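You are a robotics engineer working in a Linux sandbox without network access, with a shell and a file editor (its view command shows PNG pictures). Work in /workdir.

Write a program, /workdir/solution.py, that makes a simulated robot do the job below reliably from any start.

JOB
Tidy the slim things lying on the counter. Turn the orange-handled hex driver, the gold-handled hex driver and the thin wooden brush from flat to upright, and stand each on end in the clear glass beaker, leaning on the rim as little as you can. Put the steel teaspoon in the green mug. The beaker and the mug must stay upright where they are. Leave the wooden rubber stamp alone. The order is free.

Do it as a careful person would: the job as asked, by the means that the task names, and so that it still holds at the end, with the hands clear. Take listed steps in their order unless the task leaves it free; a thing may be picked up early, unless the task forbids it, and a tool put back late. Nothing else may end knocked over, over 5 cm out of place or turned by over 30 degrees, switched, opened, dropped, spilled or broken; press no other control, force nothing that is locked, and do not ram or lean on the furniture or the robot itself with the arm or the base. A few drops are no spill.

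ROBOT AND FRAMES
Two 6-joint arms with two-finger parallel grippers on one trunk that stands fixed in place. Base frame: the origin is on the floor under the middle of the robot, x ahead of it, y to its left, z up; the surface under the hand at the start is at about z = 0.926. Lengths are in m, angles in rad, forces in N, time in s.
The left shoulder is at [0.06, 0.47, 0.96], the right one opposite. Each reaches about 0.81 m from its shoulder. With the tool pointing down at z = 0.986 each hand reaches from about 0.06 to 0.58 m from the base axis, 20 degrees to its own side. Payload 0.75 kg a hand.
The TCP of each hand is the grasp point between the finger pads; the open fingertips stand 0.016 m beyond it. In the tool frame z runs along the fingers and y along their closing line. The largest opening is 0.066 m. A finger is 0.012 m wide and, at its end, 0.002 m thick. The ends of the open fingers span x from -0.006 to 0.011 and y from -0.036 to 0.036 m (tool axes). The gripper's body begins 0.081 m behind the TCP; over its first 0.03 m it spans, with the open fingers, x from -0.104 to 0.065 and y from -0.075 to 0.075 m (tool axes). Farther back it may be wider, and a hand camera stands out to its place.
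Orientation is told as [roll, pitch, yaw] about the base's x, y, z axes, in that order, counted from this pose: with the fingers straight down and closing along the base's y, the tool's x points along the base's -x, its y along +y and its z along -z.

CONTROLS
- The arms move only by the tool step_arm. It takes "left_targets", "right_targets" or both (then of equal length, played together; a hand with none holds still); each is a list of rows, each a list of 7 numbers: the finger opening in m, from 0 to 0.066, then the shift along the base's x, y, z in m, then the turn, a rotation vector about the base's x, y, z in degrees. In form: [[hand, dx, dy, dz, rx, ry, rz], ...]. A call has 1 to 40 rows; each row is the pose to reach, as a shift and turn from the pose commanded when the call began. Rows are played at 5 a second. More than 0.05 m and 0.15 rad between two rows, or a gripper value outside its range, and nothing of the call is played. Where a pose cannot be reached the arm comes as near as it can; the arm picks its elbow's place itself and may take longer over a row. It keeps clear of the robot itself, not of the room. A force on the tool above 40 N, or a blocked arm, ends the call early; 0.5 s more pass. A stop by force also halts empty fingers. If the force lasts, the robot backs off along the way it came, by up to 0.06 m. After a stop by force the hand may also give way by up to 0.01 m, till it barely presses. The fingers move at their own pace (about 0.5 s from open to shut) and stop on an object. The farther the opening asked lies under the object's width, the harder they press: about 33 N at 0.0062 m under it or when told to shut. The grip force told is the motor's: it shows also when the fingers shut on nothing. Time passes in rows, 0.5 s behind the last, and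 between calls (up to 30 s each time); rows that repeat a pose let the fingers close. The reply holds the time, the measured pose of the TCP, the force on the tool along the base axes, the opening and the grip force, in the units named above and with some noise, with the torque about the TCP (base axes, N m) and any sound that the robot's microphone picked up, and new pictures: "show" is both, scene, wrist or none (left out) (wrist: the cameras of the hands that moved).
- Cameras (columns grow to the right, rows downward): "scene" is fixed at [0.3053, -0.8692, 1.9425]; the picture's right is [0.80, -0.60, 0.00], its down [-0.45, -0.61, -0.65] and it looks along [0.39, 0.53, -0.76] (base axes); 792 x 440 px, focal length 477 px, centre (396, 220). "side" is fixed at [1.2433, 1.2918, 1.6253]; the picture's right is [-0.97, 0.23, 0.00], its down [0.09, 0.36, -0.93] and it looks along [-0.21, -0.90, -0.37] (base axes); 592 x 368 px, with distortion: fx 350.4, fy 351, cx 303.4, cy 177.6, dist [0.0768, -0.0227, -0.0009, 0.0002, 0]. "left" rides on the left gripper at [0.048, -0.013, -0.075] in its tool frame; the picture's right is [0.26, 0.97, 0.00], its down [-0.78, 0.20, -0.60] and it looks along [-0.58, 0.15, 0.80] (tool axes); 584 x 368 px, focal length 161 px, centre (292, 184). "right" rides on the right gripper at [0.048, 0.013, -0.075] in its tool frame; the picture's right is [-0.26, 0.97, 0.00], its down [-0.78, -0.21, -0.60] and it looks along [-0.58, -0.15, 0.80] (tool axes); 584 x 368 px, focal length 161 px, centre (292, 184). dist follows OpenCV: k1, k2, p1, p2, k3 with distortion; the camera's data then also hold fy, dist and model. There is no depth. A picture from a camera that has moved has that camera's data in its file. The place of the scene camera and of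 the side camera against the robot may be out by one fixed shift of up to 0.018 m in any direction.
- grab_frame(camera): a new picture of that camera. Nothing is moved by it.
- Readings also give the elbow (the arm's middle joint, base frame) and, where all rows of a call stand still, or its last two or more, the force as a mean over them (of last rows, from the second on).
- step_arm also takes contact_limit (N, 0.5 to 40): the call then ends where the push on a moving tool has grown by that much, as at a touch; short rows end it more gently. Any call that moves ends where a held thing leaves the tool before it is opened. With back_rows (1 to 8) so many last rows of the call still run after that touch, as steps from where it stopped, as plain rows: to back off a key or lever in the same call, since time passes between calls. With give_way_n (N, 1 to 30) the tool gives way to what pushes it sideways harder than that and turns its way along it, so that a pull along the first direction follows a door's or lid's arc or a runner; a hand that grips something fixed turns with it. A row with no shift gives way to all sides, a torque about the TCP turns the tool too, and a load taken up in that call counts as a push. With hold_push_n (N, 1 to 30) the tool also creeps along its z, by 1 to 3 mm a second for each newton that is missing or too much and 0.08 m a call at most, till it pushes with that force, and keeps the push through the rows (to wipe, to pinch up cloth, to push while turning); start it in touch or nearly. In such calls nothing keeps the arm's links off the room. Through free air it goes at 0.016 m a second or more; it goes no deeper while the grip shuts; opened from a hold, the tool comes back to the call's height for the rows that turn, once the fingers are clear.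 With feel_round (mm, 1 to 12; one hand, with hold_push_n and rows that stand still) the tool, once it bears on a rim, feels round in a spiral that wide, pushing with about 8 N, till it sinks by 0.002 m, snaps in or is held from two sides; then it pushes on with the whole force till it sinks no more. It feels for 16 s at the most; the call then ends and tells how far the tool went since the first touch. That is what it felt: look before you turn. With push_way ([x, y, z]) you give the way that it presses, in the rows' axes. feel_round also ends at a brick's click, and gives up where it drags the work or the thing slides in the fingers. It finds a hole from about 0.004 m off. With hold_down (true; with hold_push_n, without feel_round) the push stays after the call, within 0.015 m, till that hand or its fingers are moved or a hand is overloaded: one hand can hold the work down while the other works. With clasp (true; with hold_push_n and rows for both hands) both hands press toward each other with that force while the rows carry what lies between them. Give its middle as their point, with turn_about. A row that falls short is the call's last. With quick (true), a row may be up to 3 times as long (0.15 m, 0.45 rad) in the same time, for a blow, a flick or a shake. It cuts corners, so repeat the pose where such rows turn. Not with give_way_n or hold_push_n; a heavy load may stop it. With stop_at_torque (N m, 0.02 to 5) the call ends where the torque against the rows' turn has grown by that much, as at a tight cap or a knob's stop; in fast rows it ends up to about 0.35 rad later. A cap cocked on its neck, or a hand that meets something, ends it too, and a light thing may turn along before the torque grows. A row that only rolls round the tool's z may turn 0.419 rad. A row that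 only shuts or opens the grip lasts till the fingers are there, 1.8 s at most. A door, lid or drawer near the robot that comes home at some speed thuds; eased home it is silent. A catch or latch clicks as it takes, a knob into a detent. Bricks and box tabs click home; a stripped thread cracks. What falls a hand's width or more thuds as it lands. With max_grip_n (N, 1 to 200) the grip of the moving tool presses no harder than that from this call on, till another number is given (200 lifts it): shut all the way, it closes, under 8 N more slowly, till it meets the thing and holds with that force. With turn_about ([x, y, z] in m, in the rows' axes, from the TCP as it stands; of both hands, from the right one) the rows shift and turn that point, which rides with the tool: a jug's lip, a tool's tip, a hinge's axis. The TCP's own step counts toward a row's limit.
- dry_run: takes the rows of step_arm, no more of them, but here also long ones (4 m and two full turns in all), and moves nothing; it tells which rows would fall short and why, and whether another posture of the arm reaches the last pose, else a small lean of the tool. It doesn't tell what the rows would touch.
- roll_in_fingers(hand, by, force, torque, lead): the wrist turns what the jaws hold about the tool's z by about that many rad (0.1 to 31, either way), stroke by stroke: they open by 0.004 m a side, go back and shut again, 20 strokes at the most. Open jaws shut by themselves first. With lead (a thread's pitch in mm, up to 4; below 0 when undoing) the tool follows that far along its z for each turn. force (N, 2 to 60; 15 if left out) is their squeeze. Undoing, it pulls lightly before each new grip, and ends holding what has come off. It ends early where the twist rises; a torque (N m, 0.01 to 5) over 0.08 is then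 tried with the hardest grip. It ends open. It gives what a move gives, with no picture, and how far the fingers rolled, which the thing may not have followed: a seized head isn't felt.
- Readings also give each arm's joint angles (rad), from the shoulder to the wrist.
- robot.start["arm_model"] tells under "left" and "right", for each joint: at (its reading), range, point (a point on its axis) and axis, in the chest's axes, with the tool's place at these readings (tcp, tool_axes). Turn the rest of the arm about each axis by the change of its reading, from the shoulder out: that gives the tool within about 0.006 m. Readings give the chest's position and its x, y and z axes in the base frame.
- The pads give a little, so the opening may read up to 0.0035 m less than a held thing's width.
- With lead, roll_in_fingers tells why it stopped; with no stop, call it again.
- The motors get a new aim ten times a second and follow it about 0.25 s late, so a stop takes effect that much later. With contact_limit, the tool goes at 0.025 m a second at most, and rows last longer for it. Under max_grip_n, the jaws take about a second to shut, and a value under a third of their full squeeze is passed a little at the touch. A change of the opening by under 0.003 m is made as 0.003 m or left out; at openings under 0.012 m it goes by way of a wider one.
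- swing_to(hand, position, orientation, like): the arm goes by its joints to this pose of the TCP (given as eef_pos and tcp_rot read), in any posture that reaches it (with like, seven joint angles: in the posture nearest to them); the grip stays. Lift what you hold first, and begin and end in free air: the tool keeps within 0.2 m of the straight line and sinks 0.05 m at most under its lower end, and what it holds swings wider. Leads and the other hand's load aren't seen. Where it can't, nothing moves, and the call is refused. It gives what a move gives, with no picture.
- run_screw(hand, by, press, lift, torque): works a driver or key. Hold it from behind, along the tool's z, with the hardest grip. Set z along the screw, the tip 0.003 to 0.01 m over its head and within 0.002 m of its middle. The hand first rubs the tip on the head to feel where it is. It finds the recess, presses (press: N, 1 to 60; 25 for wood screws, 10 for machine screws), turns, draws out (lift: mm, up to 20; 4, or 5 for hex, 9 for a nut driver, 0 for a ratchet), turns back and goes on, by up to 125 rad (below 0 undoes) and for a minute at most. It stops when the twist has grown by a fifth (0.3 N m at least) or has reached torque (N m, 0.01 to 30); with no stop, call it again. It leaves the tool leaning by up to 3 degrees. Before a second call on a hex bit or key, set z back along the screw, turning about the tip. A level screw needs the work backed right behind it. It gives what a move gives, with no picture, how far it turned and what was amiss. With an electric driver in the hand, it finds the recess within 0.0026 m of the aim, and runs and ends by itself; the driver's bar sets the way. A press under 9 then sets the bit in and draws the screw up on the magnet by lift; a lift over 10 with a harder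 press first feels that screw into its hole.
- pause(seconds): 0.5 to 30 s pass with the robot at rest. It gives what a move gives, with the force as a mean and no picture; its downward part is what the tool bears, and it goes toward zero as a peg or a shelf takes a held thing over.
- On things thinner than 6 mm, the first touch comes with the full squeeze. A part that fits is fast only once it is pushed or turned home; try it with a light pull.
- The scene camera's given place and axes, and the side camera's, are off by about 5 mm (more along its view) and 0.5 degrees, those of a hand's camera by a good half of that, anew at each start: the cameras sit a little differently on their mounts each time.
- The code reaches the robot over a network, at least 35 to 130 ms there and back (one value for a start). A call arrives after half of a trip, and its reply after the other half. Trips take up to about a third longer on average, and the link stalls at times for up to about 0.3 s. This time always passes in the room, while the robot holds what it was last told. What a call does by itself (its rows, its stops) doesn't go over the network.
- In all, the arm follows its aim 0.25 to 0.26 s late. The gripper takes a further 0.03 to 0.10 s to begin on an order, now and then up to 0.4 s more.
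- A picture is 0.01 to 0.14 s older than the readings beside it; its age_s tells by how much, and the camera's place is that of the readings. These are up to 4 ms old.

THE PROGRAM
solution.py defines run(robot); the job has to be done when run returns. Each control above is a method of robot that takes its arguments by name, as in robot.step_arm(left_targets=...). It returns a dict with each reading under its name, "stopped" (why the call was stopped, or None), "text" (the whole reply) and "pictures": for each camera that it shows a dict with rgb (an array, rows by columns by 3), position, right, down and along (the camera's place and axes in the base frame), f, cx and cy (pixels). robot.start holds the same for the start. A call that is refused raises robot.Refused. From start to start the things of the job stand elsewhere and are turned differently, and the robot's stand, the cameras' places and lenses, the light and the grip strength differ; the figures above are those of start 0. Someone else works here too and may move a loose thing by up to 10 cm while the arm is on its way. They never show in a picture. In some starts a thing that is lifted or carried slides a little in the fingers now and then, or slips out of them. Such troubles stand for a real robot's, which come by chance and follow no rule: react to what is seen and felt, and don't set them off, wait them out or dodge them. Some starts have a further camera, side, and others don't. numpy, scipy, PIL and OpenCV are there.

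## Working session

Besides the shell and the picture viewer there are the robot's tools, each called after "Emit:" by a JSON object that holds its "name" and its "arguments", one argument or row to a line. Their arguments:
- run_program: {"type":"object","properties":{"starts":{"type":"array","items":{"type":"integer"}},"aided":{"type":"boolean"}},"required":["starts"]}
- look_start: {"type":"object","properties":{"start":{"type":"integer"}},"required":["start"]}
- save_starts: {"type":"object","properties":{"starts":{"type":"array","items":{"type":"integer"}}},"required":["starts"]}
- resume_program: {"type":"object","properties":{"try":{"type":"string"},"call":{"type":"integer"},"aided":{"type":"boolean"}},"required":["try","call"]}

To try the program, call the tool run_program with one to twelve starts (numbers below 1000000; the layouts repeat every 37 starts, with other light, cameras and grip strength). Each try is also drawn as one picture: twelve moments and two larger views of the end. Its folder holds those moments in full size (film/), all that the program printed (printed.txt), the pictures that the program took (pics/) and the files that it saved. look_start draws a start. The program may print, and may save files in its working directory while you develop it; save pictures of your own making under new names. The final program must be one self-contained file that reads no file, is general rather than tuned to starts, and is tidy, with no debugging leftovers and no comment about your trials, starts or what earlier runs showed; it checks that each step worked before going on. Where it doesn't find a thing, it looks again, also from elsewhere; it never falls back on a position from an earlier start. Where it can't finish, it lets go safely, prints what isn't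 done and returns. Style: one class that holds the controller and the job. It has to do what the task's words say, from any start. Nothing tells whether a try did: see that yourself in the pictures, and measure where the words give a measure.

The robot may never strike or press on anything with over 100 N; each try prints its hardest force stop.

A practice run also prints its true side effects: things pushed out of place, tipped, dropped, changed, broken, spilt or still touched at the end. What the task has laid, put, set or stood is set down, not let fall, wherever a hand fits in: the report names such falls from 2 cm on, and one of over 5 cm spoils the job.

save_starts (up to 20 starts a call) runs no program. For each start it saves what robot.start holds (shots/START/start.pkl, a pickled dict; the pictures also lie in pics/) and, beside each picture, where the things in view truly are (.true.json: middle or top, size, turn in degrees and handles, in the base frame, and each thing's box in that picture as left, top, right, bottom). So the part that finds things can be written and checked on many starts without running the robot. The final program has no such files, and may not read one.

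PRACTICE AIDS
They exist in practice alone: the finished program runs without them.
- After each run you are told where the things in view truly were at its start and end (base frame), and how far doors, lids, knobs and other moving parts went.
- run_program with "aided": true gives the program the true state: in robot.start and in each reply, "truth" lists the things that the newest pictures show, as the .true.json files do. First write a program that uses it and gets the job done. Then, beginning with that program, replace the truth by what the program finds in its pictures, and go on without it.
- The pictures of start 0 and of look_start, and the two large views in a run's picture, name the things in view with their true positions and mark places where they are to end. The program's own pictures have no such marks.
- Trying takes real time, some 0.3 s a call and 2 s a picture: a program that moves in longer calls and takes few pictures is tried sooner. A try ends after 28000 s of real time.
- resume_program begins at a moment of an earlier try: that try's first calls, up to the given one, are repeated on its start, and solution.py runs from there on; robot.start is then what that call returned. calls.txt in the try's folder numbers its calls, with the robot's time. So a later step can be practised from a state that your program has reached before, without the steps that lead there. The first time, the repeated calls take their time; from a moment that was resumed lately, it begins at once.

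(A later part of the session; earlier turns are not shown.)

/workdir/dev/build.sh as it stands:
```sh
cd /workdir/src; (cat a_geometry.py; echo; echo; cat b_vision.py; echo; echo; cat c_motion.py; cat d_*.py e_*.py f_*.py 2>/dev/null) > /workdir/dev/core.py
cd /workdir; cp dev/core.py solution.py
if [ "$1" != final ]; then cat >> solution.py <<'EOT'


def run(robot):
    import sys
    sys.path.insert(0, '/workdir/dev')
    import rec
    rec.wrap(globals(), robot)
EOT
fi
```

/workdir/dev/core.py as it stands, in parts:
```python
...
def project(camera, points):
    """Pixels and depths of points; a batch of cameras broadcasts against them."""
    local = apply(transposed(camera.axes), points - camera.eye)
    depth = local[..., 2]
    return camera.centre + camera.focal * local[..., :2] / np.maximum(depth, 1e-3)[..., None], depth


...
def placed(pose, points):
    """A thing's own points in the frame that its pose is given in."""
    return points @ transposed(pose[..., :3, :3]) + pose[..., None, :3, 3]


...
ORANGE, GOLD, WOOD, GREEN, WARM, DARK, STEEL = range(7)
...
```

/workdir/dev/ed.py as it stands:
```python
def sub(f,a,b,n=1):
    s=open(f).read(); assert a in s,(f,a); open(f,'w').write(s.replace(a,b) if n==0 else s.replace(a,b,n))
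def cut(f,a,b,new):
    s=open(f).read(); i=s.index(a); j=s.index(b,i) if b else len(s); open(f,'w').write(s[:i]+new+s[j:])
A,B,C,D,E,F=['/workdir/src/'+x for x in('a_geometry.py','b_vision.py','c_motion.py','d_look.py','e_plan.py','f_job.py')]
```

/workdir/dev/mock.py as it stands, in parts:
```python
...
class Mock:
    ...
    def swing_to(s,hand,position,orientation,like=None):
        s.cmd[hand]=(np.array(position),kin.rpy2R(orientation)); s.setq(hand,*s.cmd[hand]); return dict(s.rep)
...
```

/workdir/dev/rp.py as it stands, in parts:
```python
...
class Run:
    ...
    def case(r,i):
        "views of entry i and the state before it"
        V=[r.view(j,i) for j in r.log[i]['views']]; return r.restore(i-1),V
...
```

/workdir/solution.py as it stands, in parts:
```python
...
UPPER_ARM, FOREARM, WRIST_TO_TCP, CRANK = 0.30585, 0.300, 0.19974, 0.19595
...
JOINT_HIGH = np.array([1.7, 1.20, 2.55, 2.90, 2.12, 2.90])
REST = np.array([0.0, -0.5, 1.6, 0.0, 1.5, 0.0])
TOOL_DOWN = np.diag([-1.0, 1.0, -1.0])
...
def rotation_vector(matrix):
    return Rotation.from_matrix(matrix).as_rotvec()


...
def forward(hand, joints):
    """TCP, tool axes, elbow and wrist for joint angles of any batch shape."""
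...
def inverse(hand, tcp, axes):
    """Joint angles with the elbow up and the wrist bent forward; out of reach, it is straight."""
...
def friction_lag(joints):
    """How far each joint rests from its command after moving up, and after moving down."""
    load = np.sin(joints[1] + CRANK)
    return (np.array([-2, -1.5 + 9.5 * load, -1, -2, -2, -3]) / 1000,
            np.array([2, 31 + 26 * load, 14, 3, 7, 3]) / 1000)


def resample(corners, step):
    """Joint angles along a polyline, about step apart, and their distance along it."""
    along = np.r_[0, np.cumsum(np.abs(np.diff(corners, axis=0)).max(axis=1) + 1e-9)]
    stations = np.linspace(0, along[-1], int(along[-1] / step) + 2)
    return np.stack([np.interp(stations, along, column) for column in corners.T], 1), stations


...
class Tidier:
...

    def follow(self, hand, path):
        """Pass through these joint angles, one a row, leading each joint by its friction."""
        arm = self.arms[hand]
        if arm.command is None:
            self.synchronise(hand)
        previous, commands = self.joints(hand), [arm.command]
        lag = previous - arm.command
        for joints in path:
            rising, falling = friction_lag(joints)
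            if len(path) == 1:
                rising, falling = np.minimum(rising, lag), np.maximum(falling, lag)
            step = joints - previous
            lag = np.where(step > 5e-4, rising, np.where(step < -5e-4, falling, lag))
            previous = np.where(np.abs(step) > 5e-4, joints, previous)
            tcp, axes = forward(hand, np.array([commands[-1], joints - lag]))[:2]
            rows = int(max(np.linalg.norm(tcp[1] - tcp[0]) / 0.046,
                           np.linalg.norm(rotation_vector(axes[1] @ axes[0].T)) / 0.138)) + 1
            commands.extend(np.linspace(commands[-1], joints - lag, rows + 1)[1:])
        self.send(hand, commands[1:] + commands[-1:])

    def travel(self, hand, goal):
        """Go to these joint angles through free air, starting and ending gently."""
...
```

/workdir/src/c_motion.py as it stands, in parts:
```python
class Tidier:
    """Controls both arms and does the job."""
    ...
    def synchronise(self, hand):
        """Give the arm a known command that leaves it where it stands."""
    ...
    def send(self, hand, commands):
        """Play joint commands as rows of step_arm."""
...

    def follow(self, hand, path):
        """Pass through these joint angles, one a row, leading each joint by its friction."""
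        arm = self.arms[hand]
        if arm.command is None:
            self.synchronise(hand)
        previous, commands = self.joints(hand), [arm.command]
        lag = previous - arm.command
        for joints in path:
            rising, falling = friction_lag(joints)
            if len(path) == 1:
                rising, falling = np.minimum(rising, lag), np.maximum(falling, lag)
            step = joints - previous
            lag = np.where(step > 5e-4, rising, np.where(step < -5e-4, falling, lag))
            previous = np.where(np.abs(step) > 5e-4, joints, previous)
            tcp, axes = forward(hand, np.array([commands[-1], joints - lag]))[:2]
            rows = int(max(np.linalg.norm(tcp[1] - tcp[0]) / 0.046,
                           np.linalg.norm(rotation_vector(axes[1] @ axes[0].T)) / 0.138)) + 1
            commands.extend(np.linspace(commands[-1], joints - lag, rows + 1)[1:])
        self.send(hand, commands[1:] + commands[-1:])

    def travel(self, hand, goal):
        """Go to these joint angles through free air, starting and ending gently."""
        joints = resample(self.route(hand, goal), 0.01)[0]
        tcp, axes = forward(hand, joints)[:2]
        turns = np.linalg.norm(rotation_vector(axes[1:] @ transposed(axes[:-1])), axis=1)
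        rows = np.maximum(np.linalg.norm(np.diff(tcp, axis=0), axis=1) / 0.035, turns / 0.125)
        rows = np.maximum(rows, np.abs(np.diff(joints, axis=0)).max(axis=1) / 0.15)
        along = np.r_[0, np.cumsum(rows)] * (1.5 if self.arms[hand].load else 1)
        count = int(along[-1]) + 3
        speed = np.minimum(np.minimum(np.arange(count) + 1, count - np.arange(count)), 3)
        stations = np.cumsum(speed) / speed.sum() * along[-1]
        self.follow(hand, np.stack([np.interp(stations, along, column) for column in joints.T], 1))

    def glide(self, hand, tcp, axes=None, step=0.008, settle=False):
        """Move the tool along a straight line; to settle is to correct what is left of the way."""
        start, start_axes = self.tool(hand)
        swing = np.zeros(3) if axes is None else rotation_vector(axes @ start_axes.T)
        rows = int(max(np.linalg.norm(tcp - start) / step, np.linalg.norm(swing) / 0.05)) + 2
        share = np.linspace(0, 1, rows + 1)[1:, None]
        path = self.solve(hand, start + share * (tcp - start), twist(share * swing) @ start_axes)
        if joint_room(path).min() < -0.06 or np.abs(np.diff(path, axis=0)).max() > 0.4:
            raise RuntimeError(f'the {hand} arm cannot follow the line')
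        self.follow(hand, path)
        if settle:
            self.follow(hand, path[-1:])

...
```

```bash
cd /workdir; PYTHONPATH=dev python - <<'E'
from ed import *
sub(A,"REST = np.array","LONG_REACH = 1.0\nREST = np.array")
sub(A,'''def resample(corners''','''def staggered(hand, start, goal, stair):
    """A step as strokes of joint angles, each with the way that shoulder and elbow are to bear.

    At long reach the friction of these two, when they move against each other, reads as a force
    that stops the arm. There they take turns, the one that raises the hand first.
    """
    step = np.where(np.abs(goal - start) > 5e-4, goal - start, 0)[1:3]
    if min(start[2], goal[2]) > LONG_REACH or not step.any():
        return [(goal, 0)]
    if step.prod() >= 0:
        return [(goal, np.sign(step.sum()))]
    count = int(max(np.abs(step * [0.58, 0.3]).min() / stair, abs(step[1]) / 0.04)) + 1
    stations, strokes = np.linspace(start, goal, count + 1), []
    for before, after in zip(stations, stations[1:]):
        corner = (before + after) / 2
        axes = forward(hand, corner)[1]
        corner[1:3] = np.minimum(before, after)[1:3]
        corner[3:] = inverse(hand, forward(hand, corner)[3] + WRIST_TO_TCP * axes[:, 2], axes)[3:]
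        strokes += [(corner, -1), (after, 1)]
    return strokes


def resample(corners''')
cut(C,"    def follow(self","    def travel(self",'''    def follow(self, hand, path, stair):
        """Pass through these joint angles, one a row, leading each joint by its friction."""
        arm = self.arms[hand]
        if arm.command is None:
            self.synchronise(hand)
        previous, commands, bearing = self.joints(hand), [arm.command], 0
        lag = previous - arm.command
        for goal in path:
            for joints, way in staggered(hand, previous, goal, stair):
                rising, falling = friction_lag(joints)
                if len(path) == 1:
                    rising, falling = np.minimum(rising, lag), np.maximum(falling, lag)
                if way and way != bearing:
                    lag[1:3] = (rising if way > 0 else falling)[1:3]
                    commands.append(previous - lag)
                step, bearing = joints - previous, way
                lag = np.where(step > 5e-4, rising, np.where(step < -5e-4, falling, lag))
                previous = np.where(np.abs(step) > 5e-4, joints, previous)
                tcp, axes = forward(hand, np.array([commands[-1], joints - lag]))[:2]
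                rows = int(max(np.linalg.norm(tcp[1] - tcp[0]) / 0.046,
                               np.linalg.norm(rotation_vector(axes[1] @ axes[0].T)) / 0.138)) + 1
                commands.extend(np.linspace(commands[-1], joints - lag, rows + 1)[1:])
        self.send(hand, commands[1:] + commands[-1:])

''')
sub(C,"for column in joints.T], 1))\n\n    def glide","for column in joints.T], 1), 0.01)\n\n    def glide")
sub(C,"self.follow(hand, path)\n","self.follow(hand, path, 0.003)\n")
sub(C,"self.follow(hand, path[-1:])","self.follow(hand, path[-1:], 0.003)")
E
grep -n "rows = int(max(np.linalg.norm(tcp\[1\]" src/c_motion.py
sh dev/build.sh final; cat > dev/exp1.py <<'E'


def run(robot):
    s=Tidier(robot); s.surveyed=True; h='left'
    np.set_printoptions(precision=1,suppress=True)
    def go(goal,n,stair,tag):
        for k in range(4):
            try:
                s.follow(h,np.linspace(s.joints(h),goal,n+1)[1:],stair); print(tag,'ok',(s.joints(h)-goal)[1:3]*1e3,'%.0f'%np.linalg.norm(s.reply[h+'_wrist_force']),'t%.0f'%s.reply['time']); return
            except RuntimeError as e:
                print(tag,'STOP',str(e)[21:40],s.joints(h)[1:3]*100,'%.0f'%np.linalg.norm(s.reply[h+'_wrist_force']))
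    for q2 in (0.7,1.0):
        out=np.array([0.8,q2,0.46,0,0.4,0]); inn=out+[0,-0.3,0.6,0,0,0]
        for n,stair in ((8,0.01),(8,0.003)):
            go(out,20 if n==8 and q2==0.7 else n,stair,f'out {q2} {stair}'); go(inn,n,stair,f'in {q2} {stair}')
        go(out,8,0.01,'out')
        go(out+[0,-0.3,-0.01,0,0,0],5,0.01,'up'); go(out+[0,0,0.1,0,0,0],5,0.01,'down')
        go(out+[0,-0.3,0.13,0,0,0],5,0.01,'up+'); go(out+[0,-0.31,0.6,0,0,0],4,0.01,'elbow')
E
cat dev/exp1.py >> solution.py
```

```text
215:                rows = int(max(np.linalg.norm(tcp[1] - tcp[0]) / 0.046,
```

Emit:
{"name": "run_program", "arguments": {
  "starts": [6],
  "aided": true
}}

```text
start 6: the program ran to its end; ended at 267 s after 74 calls; force stops 22, the hardest at 40 N; side effects: none; picture: runs/016_start6/film.png
truly, at the start (base frame, m): hex driver middle [0.58, 0.165, 0.934], turned 138.0 degrees; lab beaker middle [0.549, -0.005, 0.973], turned -99.0 degrees; phone stand middle [1.846, -0.341, 0.936], turned 135.0 degrees; hex driver middle [0.562, 0.324, 0.934], turned -148.0 degrees; lacquer brush middle [0.538, -0.176, 0.931], turned -169.0 degrees; teaspoon middle [0.584, -0.33, 0.933], turned -152.0 degrees; mug middle [0.673, -0.09, 0.973], turned -7.0 degrees
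truly, at the end (base frame, m): hex driver middle [0.58, 0.165, 0.934], turned 138.0 degrees; lab beaker middle [0.549, -0.005, 0.973], turned -99.0 degrees; phone stand middle [1.846, -0.341, 0.936], turned 135.0 degrees; hex driver middle [0.562, 0.324, 0.934], turned -148.0 degrees; lacquer brush middle [0.538, -0.176, 0.931], turned -169.0 degrees; teaspoon middle [0.584, -0.33, 0.933], turned -152.0 degrees; mug middle [0.673, -0.09, 0.973], turned -7.0 degrees
out 0.7 0.01 ok [-5.  9.] 11 t22
in 0.7 0.01 ok [15. -2.] 15 t43
out 0.7 0.003 ok [ 5. -6.] 4 t93
in 0.7 0.003 STOP  stopped in row 7 ( [68.9 47.6] 17
in 0.7 0.003 STOP  stopped in row 20  [66.8 51.3] 13
in 0.7 0.003 STOP  stopped in row 36  [63.5 59. ] 12
in 0.7 0.003 STOP  stopped in row 8 ( [62.8 60. ] 18
out ok [-2.  9.] 17 t120
up STOP  stopped in row 3 ( [66.8 47.1] 10
up STOP  stopped in row 3 ( [65.8 47.3] 31
up STOP  stopped in row 3 ( [62.3 48. ] 26
up ok [-13.  18.] 17 t128
down ok [ 14. -12.] 25 t131
up+ ok [ 31. -23.] 10 t136
elbow STOP  stopped in row 12  [42.1 63.2] 28
elbow ok [ 6. 13.] 13 t150
out 1.0 0.01 ok [-7. 16.] 12 t172
in 1.0 0.01 STOP  stopped in row 15  [95.6 55.3] 5
in 1.0 0.01 STOP  stopped in row 15  [90.6 63.9] 20
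in 1.0 0.01 STOP  stopped in row 4 ( [89.9 63.7] 2
in 1.0 0.01 STOP  stopped in row 15  [85.5 71.9] 9
out 1.0 0.003 STOP  stopped in row 3 ( [88.5 66.5] 34
out 1.0 0.003 STOP  stopped in row 15  [94.4 56.5] 12
out 1.0 0.003 STOP  stopped in row 7 ( [93.9 57.9] 3
out 1.0 0.003 STOP  stopped in row 35  [96.2 54.3] 32
in 1.0 0.003 STOP  stopped in row 3 ( [95.1 55.5] 25
in 1.0 0.003 STOP  stopped in row 3 ( [94.4 56.4] 11
in 1.0 0.003 STOP  stopped in row 19  [92.3 60.2] 3
in 1.0 0.003 STOP  stopped in row 3 ( [91.6 61.4] 22
out ok [4. 6.] 37 t241
up STOP  stopped in row 7 ( [85.3 48. ] 5
up ok [ 3. -5.] 10 t246
down ok [ 14. -17.] 15 t248
up+ STOP  stopped in row 7 ( [94.4 55.3] 9
up+ ok [23. -4.] 17 t256
elbow ok [8. 6.] 13 t267
```

```bash
cd /workdir; PYTHONPATH=dev python - <<'E'
from ed import *
cut(A,"def staggered(","def resample(","")
sub(A,"LONG_REACH = 1.0\n","")
cut(C,"    def follow(self","    def travel(self",'''    def follow(self, hand, path):
        """Pass through these joint angles, one a row, leading each joint by its friction."""
        arm = self.arms[hand]
        if arm.command is None:
            self.synchronise(hand)
        previous, commands = self.joints(hand), [arm.command]
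        lag = previous - arm.command
        for joints in path:
            rising, falling = friction_lag(joints)
            if len(path) == 1:
                rising, falling = np.minimum(rising, lag), np.maximum(falling, lag)
            step = joints - previous
            lag = np.where(step > 5e-4, rising, np.where(step < -5e-4, falling, lag))
            previous = np.where(np.abs(step) > 5e-4, joints, previous)
            tcp, axes = forward(hand, np.array([commands[-1], joints - lag]))[:2]
            rows = int(max(np.linalg.norm(tcp[1] - tcp[0]) / 0.046,
                           np.linalg.norm(rotation_vector(axes[1] @ axes[0].T)) / 0.138)) + 1
            commands.extend(np.linspace(commands[-1], joints - lag, rows + 1)[1:])
        self.send(hand, commands[1:] + commands[-1:])

''')
sub(C,"], 1), 0.01)","], 1))")
sub(C,"path, 0.003)","path)")
sub(C,"path[-1:], 0.003)","path[-1:])")
E
sh dev/build.sh final; cat > dev/exp1.py <<'E'


def run(robot):
    class P:
        start=robot.start; extra={}
        def step_arm(p,**k): return robot.step_arm(**k,**p.extra)
        def __getattr__(p,n): return getattr(robot,n)
    p=P(); s=Tidier(p); s.surveyed=True; h='left'
    def go(goal,rate,tag,swing=False):
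        stops=[]; notes=set()
        for k in range(25):
            try:
                if swing:
                    tcp,axes=forward(h,goal)[:2]; s.arms[h].command=None
                    s.reply=robot.swing_to(hand=h,position=tcp.tolist(),orientation=Rotation.from_matrix(axes@TOOL_DOWN).as_euler('xyz').tolist())
                    if s.reply['stopped']: raise RuntimeError(s.reply['stopped'])
                else: s.follow(h,np.linspace(s.joints(h),goal,int(np.abs(goal-s.joints(h)).max()/rate)+3)[1:])
                break
            except RuntimeError as e:
                stops.append(int(s.joints(h)[2]*100))
                if 'back' in str(e) or 'way' in str(e): notes.add(str(e)[-150:])
        if stops or tag!='out': print(tag,stops,*notes)
    out=np.array([0.8,0.9,0.6,0,0.4,0]); inn=out+[0,-0.3,0.6,0,0,0]
    go(out,0.08,'out'); go(inn,0.02,'slow')
    go(out,0.08,'out'); go(inn,0.1,'fast')
    go(out,0.08,'out'); go(inn,0.1,'swing',True)
    go(out,0.08,'out'); p.extra=dict(contact_limit=40); go(inn,0.02,'limit')
E
cat dev/exp1.py >> solution.py
```

```text
(no output)
```

Emit:
{"name": "run_program", "arguments": {
  "starts": [6,1,3,5,8],
  "aided": true
}}

```text
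start 6: the program ran to its end; ended at 58 s after 36 calls; force stops 13, the hardest at 40 N; side effects: none; picture: runs/017_start6/film.png
truly, at the start (base frame, m): hex driver middle [0.58, 0.165, 0.934], turned 138.0 degrees; lab beaker middle [0.549, -0.005, 0.973], turned -99.0 degrees; phone stand middle [1.846, -0.341, 0.936], turned 135.0 degrees; hex driver middle [0.562, 0.324, 0.934], turned -148.0 degrees; lacquer brush middle [0.538, -0.176, 0.931], turned -169.0 degrees; teaspoon middle [0.584, -0.33, 0.933], turned -152.0 degrees; mug middle [0.673, -0.09, 0.973], turned -7.0 degrees
truly, at the end (base frame, m): hex driver middle [0.58, 0.165, 0.934], turned 138.0 degrees; lab beaker middle [0.549, -0.005, 0.973], turned -99.0 degrees; phone stand middle [1.846, -0.341, 0.936], turned 135.0 degrees; hex driver middle [0.562, 0.324, 0.934], turned -148.0 degrees; lacquer brush middle [0.538, -0.176, 0.931], turned -169.0 degrees; teaspoon middle [0.584, -0.33, 0.933], turned -152.0 degrees; mug middle [0.673, -0.09, 0.973], turned -7.0 degrees
slow [63, 67, 70, 73, 77]
fast [70]
swing []
limit [62, 63, 66, 68, 71, 74, 78]

start 1: the program ran to its end; ended at 37 s after 14 calls; force stops 2, the hardest at 40 N; side effects: none; picture: runs/017_start1/film.png
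truly, at the start (base frame, m): hex driver middle [0.455, 0.2, 0.934], turned 84.0 degrees; lab beaker middle [0.511, 0.083, 0.973], turned 15.0 degrees; phone stand middle [1.913, -0.278, 0.936], turned -170.0 degrees; hex driver middle [0.499, 0.301, 0.934], turned 49.0 degrees; lacquer brush middle [0.473, -0.177, 0.931], turned -167.0 degrees; teaspoon middle [0.532, -0.298, 0.933], turned -93.0 degrees; mug middle [0.487, -0.058, 0.973], turned -8.0 degrees
truly, at the end (base frame, m): hex driver middle [0.455, 0.2, 0.934], turned 84.0 degrees; lab beaker middle [0.511, 0.083, 0.973], turned 15.0 degrees; phone stand middle [1.913, -0.278, 0.936], turned -170.0 degrees; hex driver middle [0.499, 0.301, 0.934], turned 49.0 degrees; lacquer brush middle [0.473, -0.177, 0.931], turned -167.0 degrees; teaspoon middle [0.532, -0.298, 0.933], turned -93.0 degrees; mug middle [0.487, -0.058, 0.973], turned -8.0 degrees
slow [63]
fast []
swing []
limit [63]

start 3: the program ran to its end; ended at 33 s after 10 calls; force stops 0; side effects: none; picture: runs/017_start3/film.png
truly, at the start (base frame, m): hex driver middle [0.468, 0.131, 0.934], turned 40.0 degrees; lab beaker middle [0.602, 0.019, 0.973], turned -152.0 degrees; phone stand middle [1.868, -0.408, 0.936], turned 82.0 degrees; hex driver middle [0.545, 0.375, 0.934], turned 3.0 degrees; lacquer brush middle [0.492, -0.12, 0.931], turned 177.0 degrees; teaspoon middle [0.498, -0.233, 0.933], turned 117.0 degrees; mug middle [0.478, -0.023, 0.973], turned -106.0 degrees
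truly, at the end (base frame, m): hex driver middle [0.468, 0.131, 0.934], turned 40.0 degrees; lab beaker middle [0.602, 0.019, 0.973], turned -152.0 degrees; phone stand middle [1.868, -0.408, 0.936], turned 82.0 degrees; hex driver middle [0.545, 0.375, 0.934], turned 3.0 degrees; lacquer brush middle [0.492, -0.12, 0.931], turned 177.0 degrees; teaspoon middle [0.498, -0.233, 0.933], turned 117.0 degrees; mug middle [0.478, -0.023, 0.973], turned -106.0 degrees
slow []
fast []
swing []
limit []

start 5: the program ran to its end; ended at 59 s after 38 calls; force stops 14, the hardest at 40 N; side effects: none; picture: runs/017_start5/film.png
truly, at the start (base frame, m): hex driver middle [0.53, 0.034, 0.934], turned 167.0 degrees; lab beaker middle [0.611, 0.013, 0.973], turned 94.0 degrees; phone stand middle [1.778, -0.445, 0.936], turned -51.0 degrees; hex driver middle [0.526, 0.3, 0.934], turned -28.0 degrees; lacquer brush middle [0.457, -0.225, 0.931], turned -179.0 degrees; teaspoon middle [0.484, -0.362, 0.933], turned 59.0 degrees; mug middle [0.622, -0.137, 0.973], turned -173.0 degrees
truly, at the end (base frame, m): hex driver middle [0.53, 0.034, 0.934], turned 167.0 degrees; lab beaker middle [0.611, 0.013, 0.973], turned 94.0 degrees; phone stand middle [1.778, -0.445, 0.936], turned -51.0 degrees; hex driver middle [0.526, 0.3, 0.934], turned -28.0 degrees; lacquer brush middle [0.457, -0.225, 0.931], turned -179.0 degrees; teaspoon middle [0.484, -0.362, 0.933], turned 59.0 degrees; mug middle [0.622, -0.137, 0.973], turned -173.0 degrees
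slow [60, 64, 67, 69, 72]
fast [68, 75]
swing []
limit [62, 65, 66, 69, 71, 73, 75]

start 8: the program ran to its end; ended at 48 s after 24 calls; force stops 7, the hardest at 40 N; side effects: none; picture: runs/017_start8/film.png
truly, at the start (base frame, m): hex driver middle [0.475, 0.149, 0.934], turned -165.0 degrees; lab beaker middle [0.68, 0.102, 0.973], turned 167.0 degrees; phone stand middle [1.953, -0.338, 0.936], turned 170.0 degrees; hex driver middle [0.657, 0.277, 0.934], turned -41.0 degrees; lacquer brush middle [0.512, -0.254, 0.931], turned 115.0 degrees; teaspoon middle [0.643, -0.301, 0.933], turned -172.0 degrees; mug middle [0.712, -0.165, 0.973], turned -20.0 degrees
truly, at the end (base frame, m): hex driver middle [0.475, 0.149, 0.934], turned -165.0 degrees; lab beaker middle [0.68, 0.102, 0.973], turned 167.0 degrees; phone stand middle [1.953, -0.338, 0.936], turned 170.0 degrees; hex driver middle [0.657, 0.277, 0.934], turned -41.0 degrees; lacquer brush middle [0.512, -0.254, 0.931], turned 115.0 degrees; teaspoon middle [0.643, -0.301, 0.933], turned -172.0 degrees; mug middle [0.712, -0.165, 0.973], turned -20.0 degrees
slow [63, 67]
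fast []
swing []
limit [59, 62, 64, 67, 71]
```

```bash
cd /workdir/dev; OMP_NUM_THREADS=1 python rp.py 014_start6 300 54 56 58 66
```

```text
(no output)
```

View /workdir/dev/a.png

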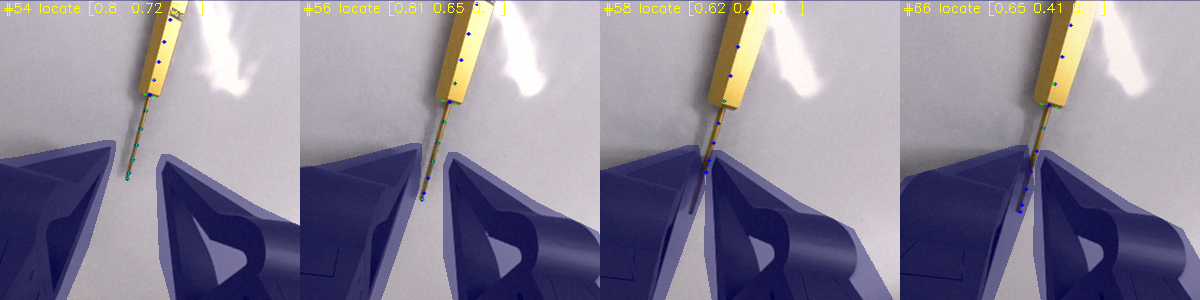

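```bash
cd /workdir/dev; OMP_NUM_THREADS=1 python - <<'E'
from rp import *
r=Run('014_start6'); s,V=r.case(56); v=V[0]
pose=r.log[56]['things']['gold driver'][1]
p=project(v.camera,placed(pose,np.outer([0.06],X)))[0][0].astype(int)
for x in range(p[0]-22,p[0]+22,2): print(x,v.rgb[p[1],x],v.maps[[GOLD,WARM,WOOD],p[1],x].round(2))
E
```

```text
302 [84 81 81] [0.   0.03 0.  ]
304 [72 65 68] [0.   0.04 0.  ]
306 [71 64 62] [0.   0.08 0.02]
308 [89 71 47] [0.57 0.28 0.  ]
310 [110  80  32] [1.   0.48 0.  ]
312 [113  82  31] [1.   0.52 0.  ]
314 [115  83  34] [1.  0.5 0. ]
316 [111  82  31] [1.   0.51 0.  ]
318 [112  79  30] [1.   0.52 0.07]
320 [117  83  31] [1.   0.55 0.01]
322 [145 115  43] [1.   0.47 0.  ]
324 [255 247 146] [0.   0.28 0.  ]
326 [255 249 143] [0.   0.27 0.  ]
328 [255 252 151] [0.   0.26 0.  ]
330 [254 251 152] [0.   0.25 0.  ]
332 [251 248 154] [0.   0.24 0.  ]
334 [255 255 162] [0.   0.22 0.  ]
336 [255 255 167] [0.   0.21 0.  ]
338 [255 252 167] [0.  0.2 0. ]
340 [255 255 183] [0.   0.17 0.  ]
342 [188 170 146] [0.02 0.12 0.  ]
344 [195 183 188] [0.   0.03 0.  ]
```

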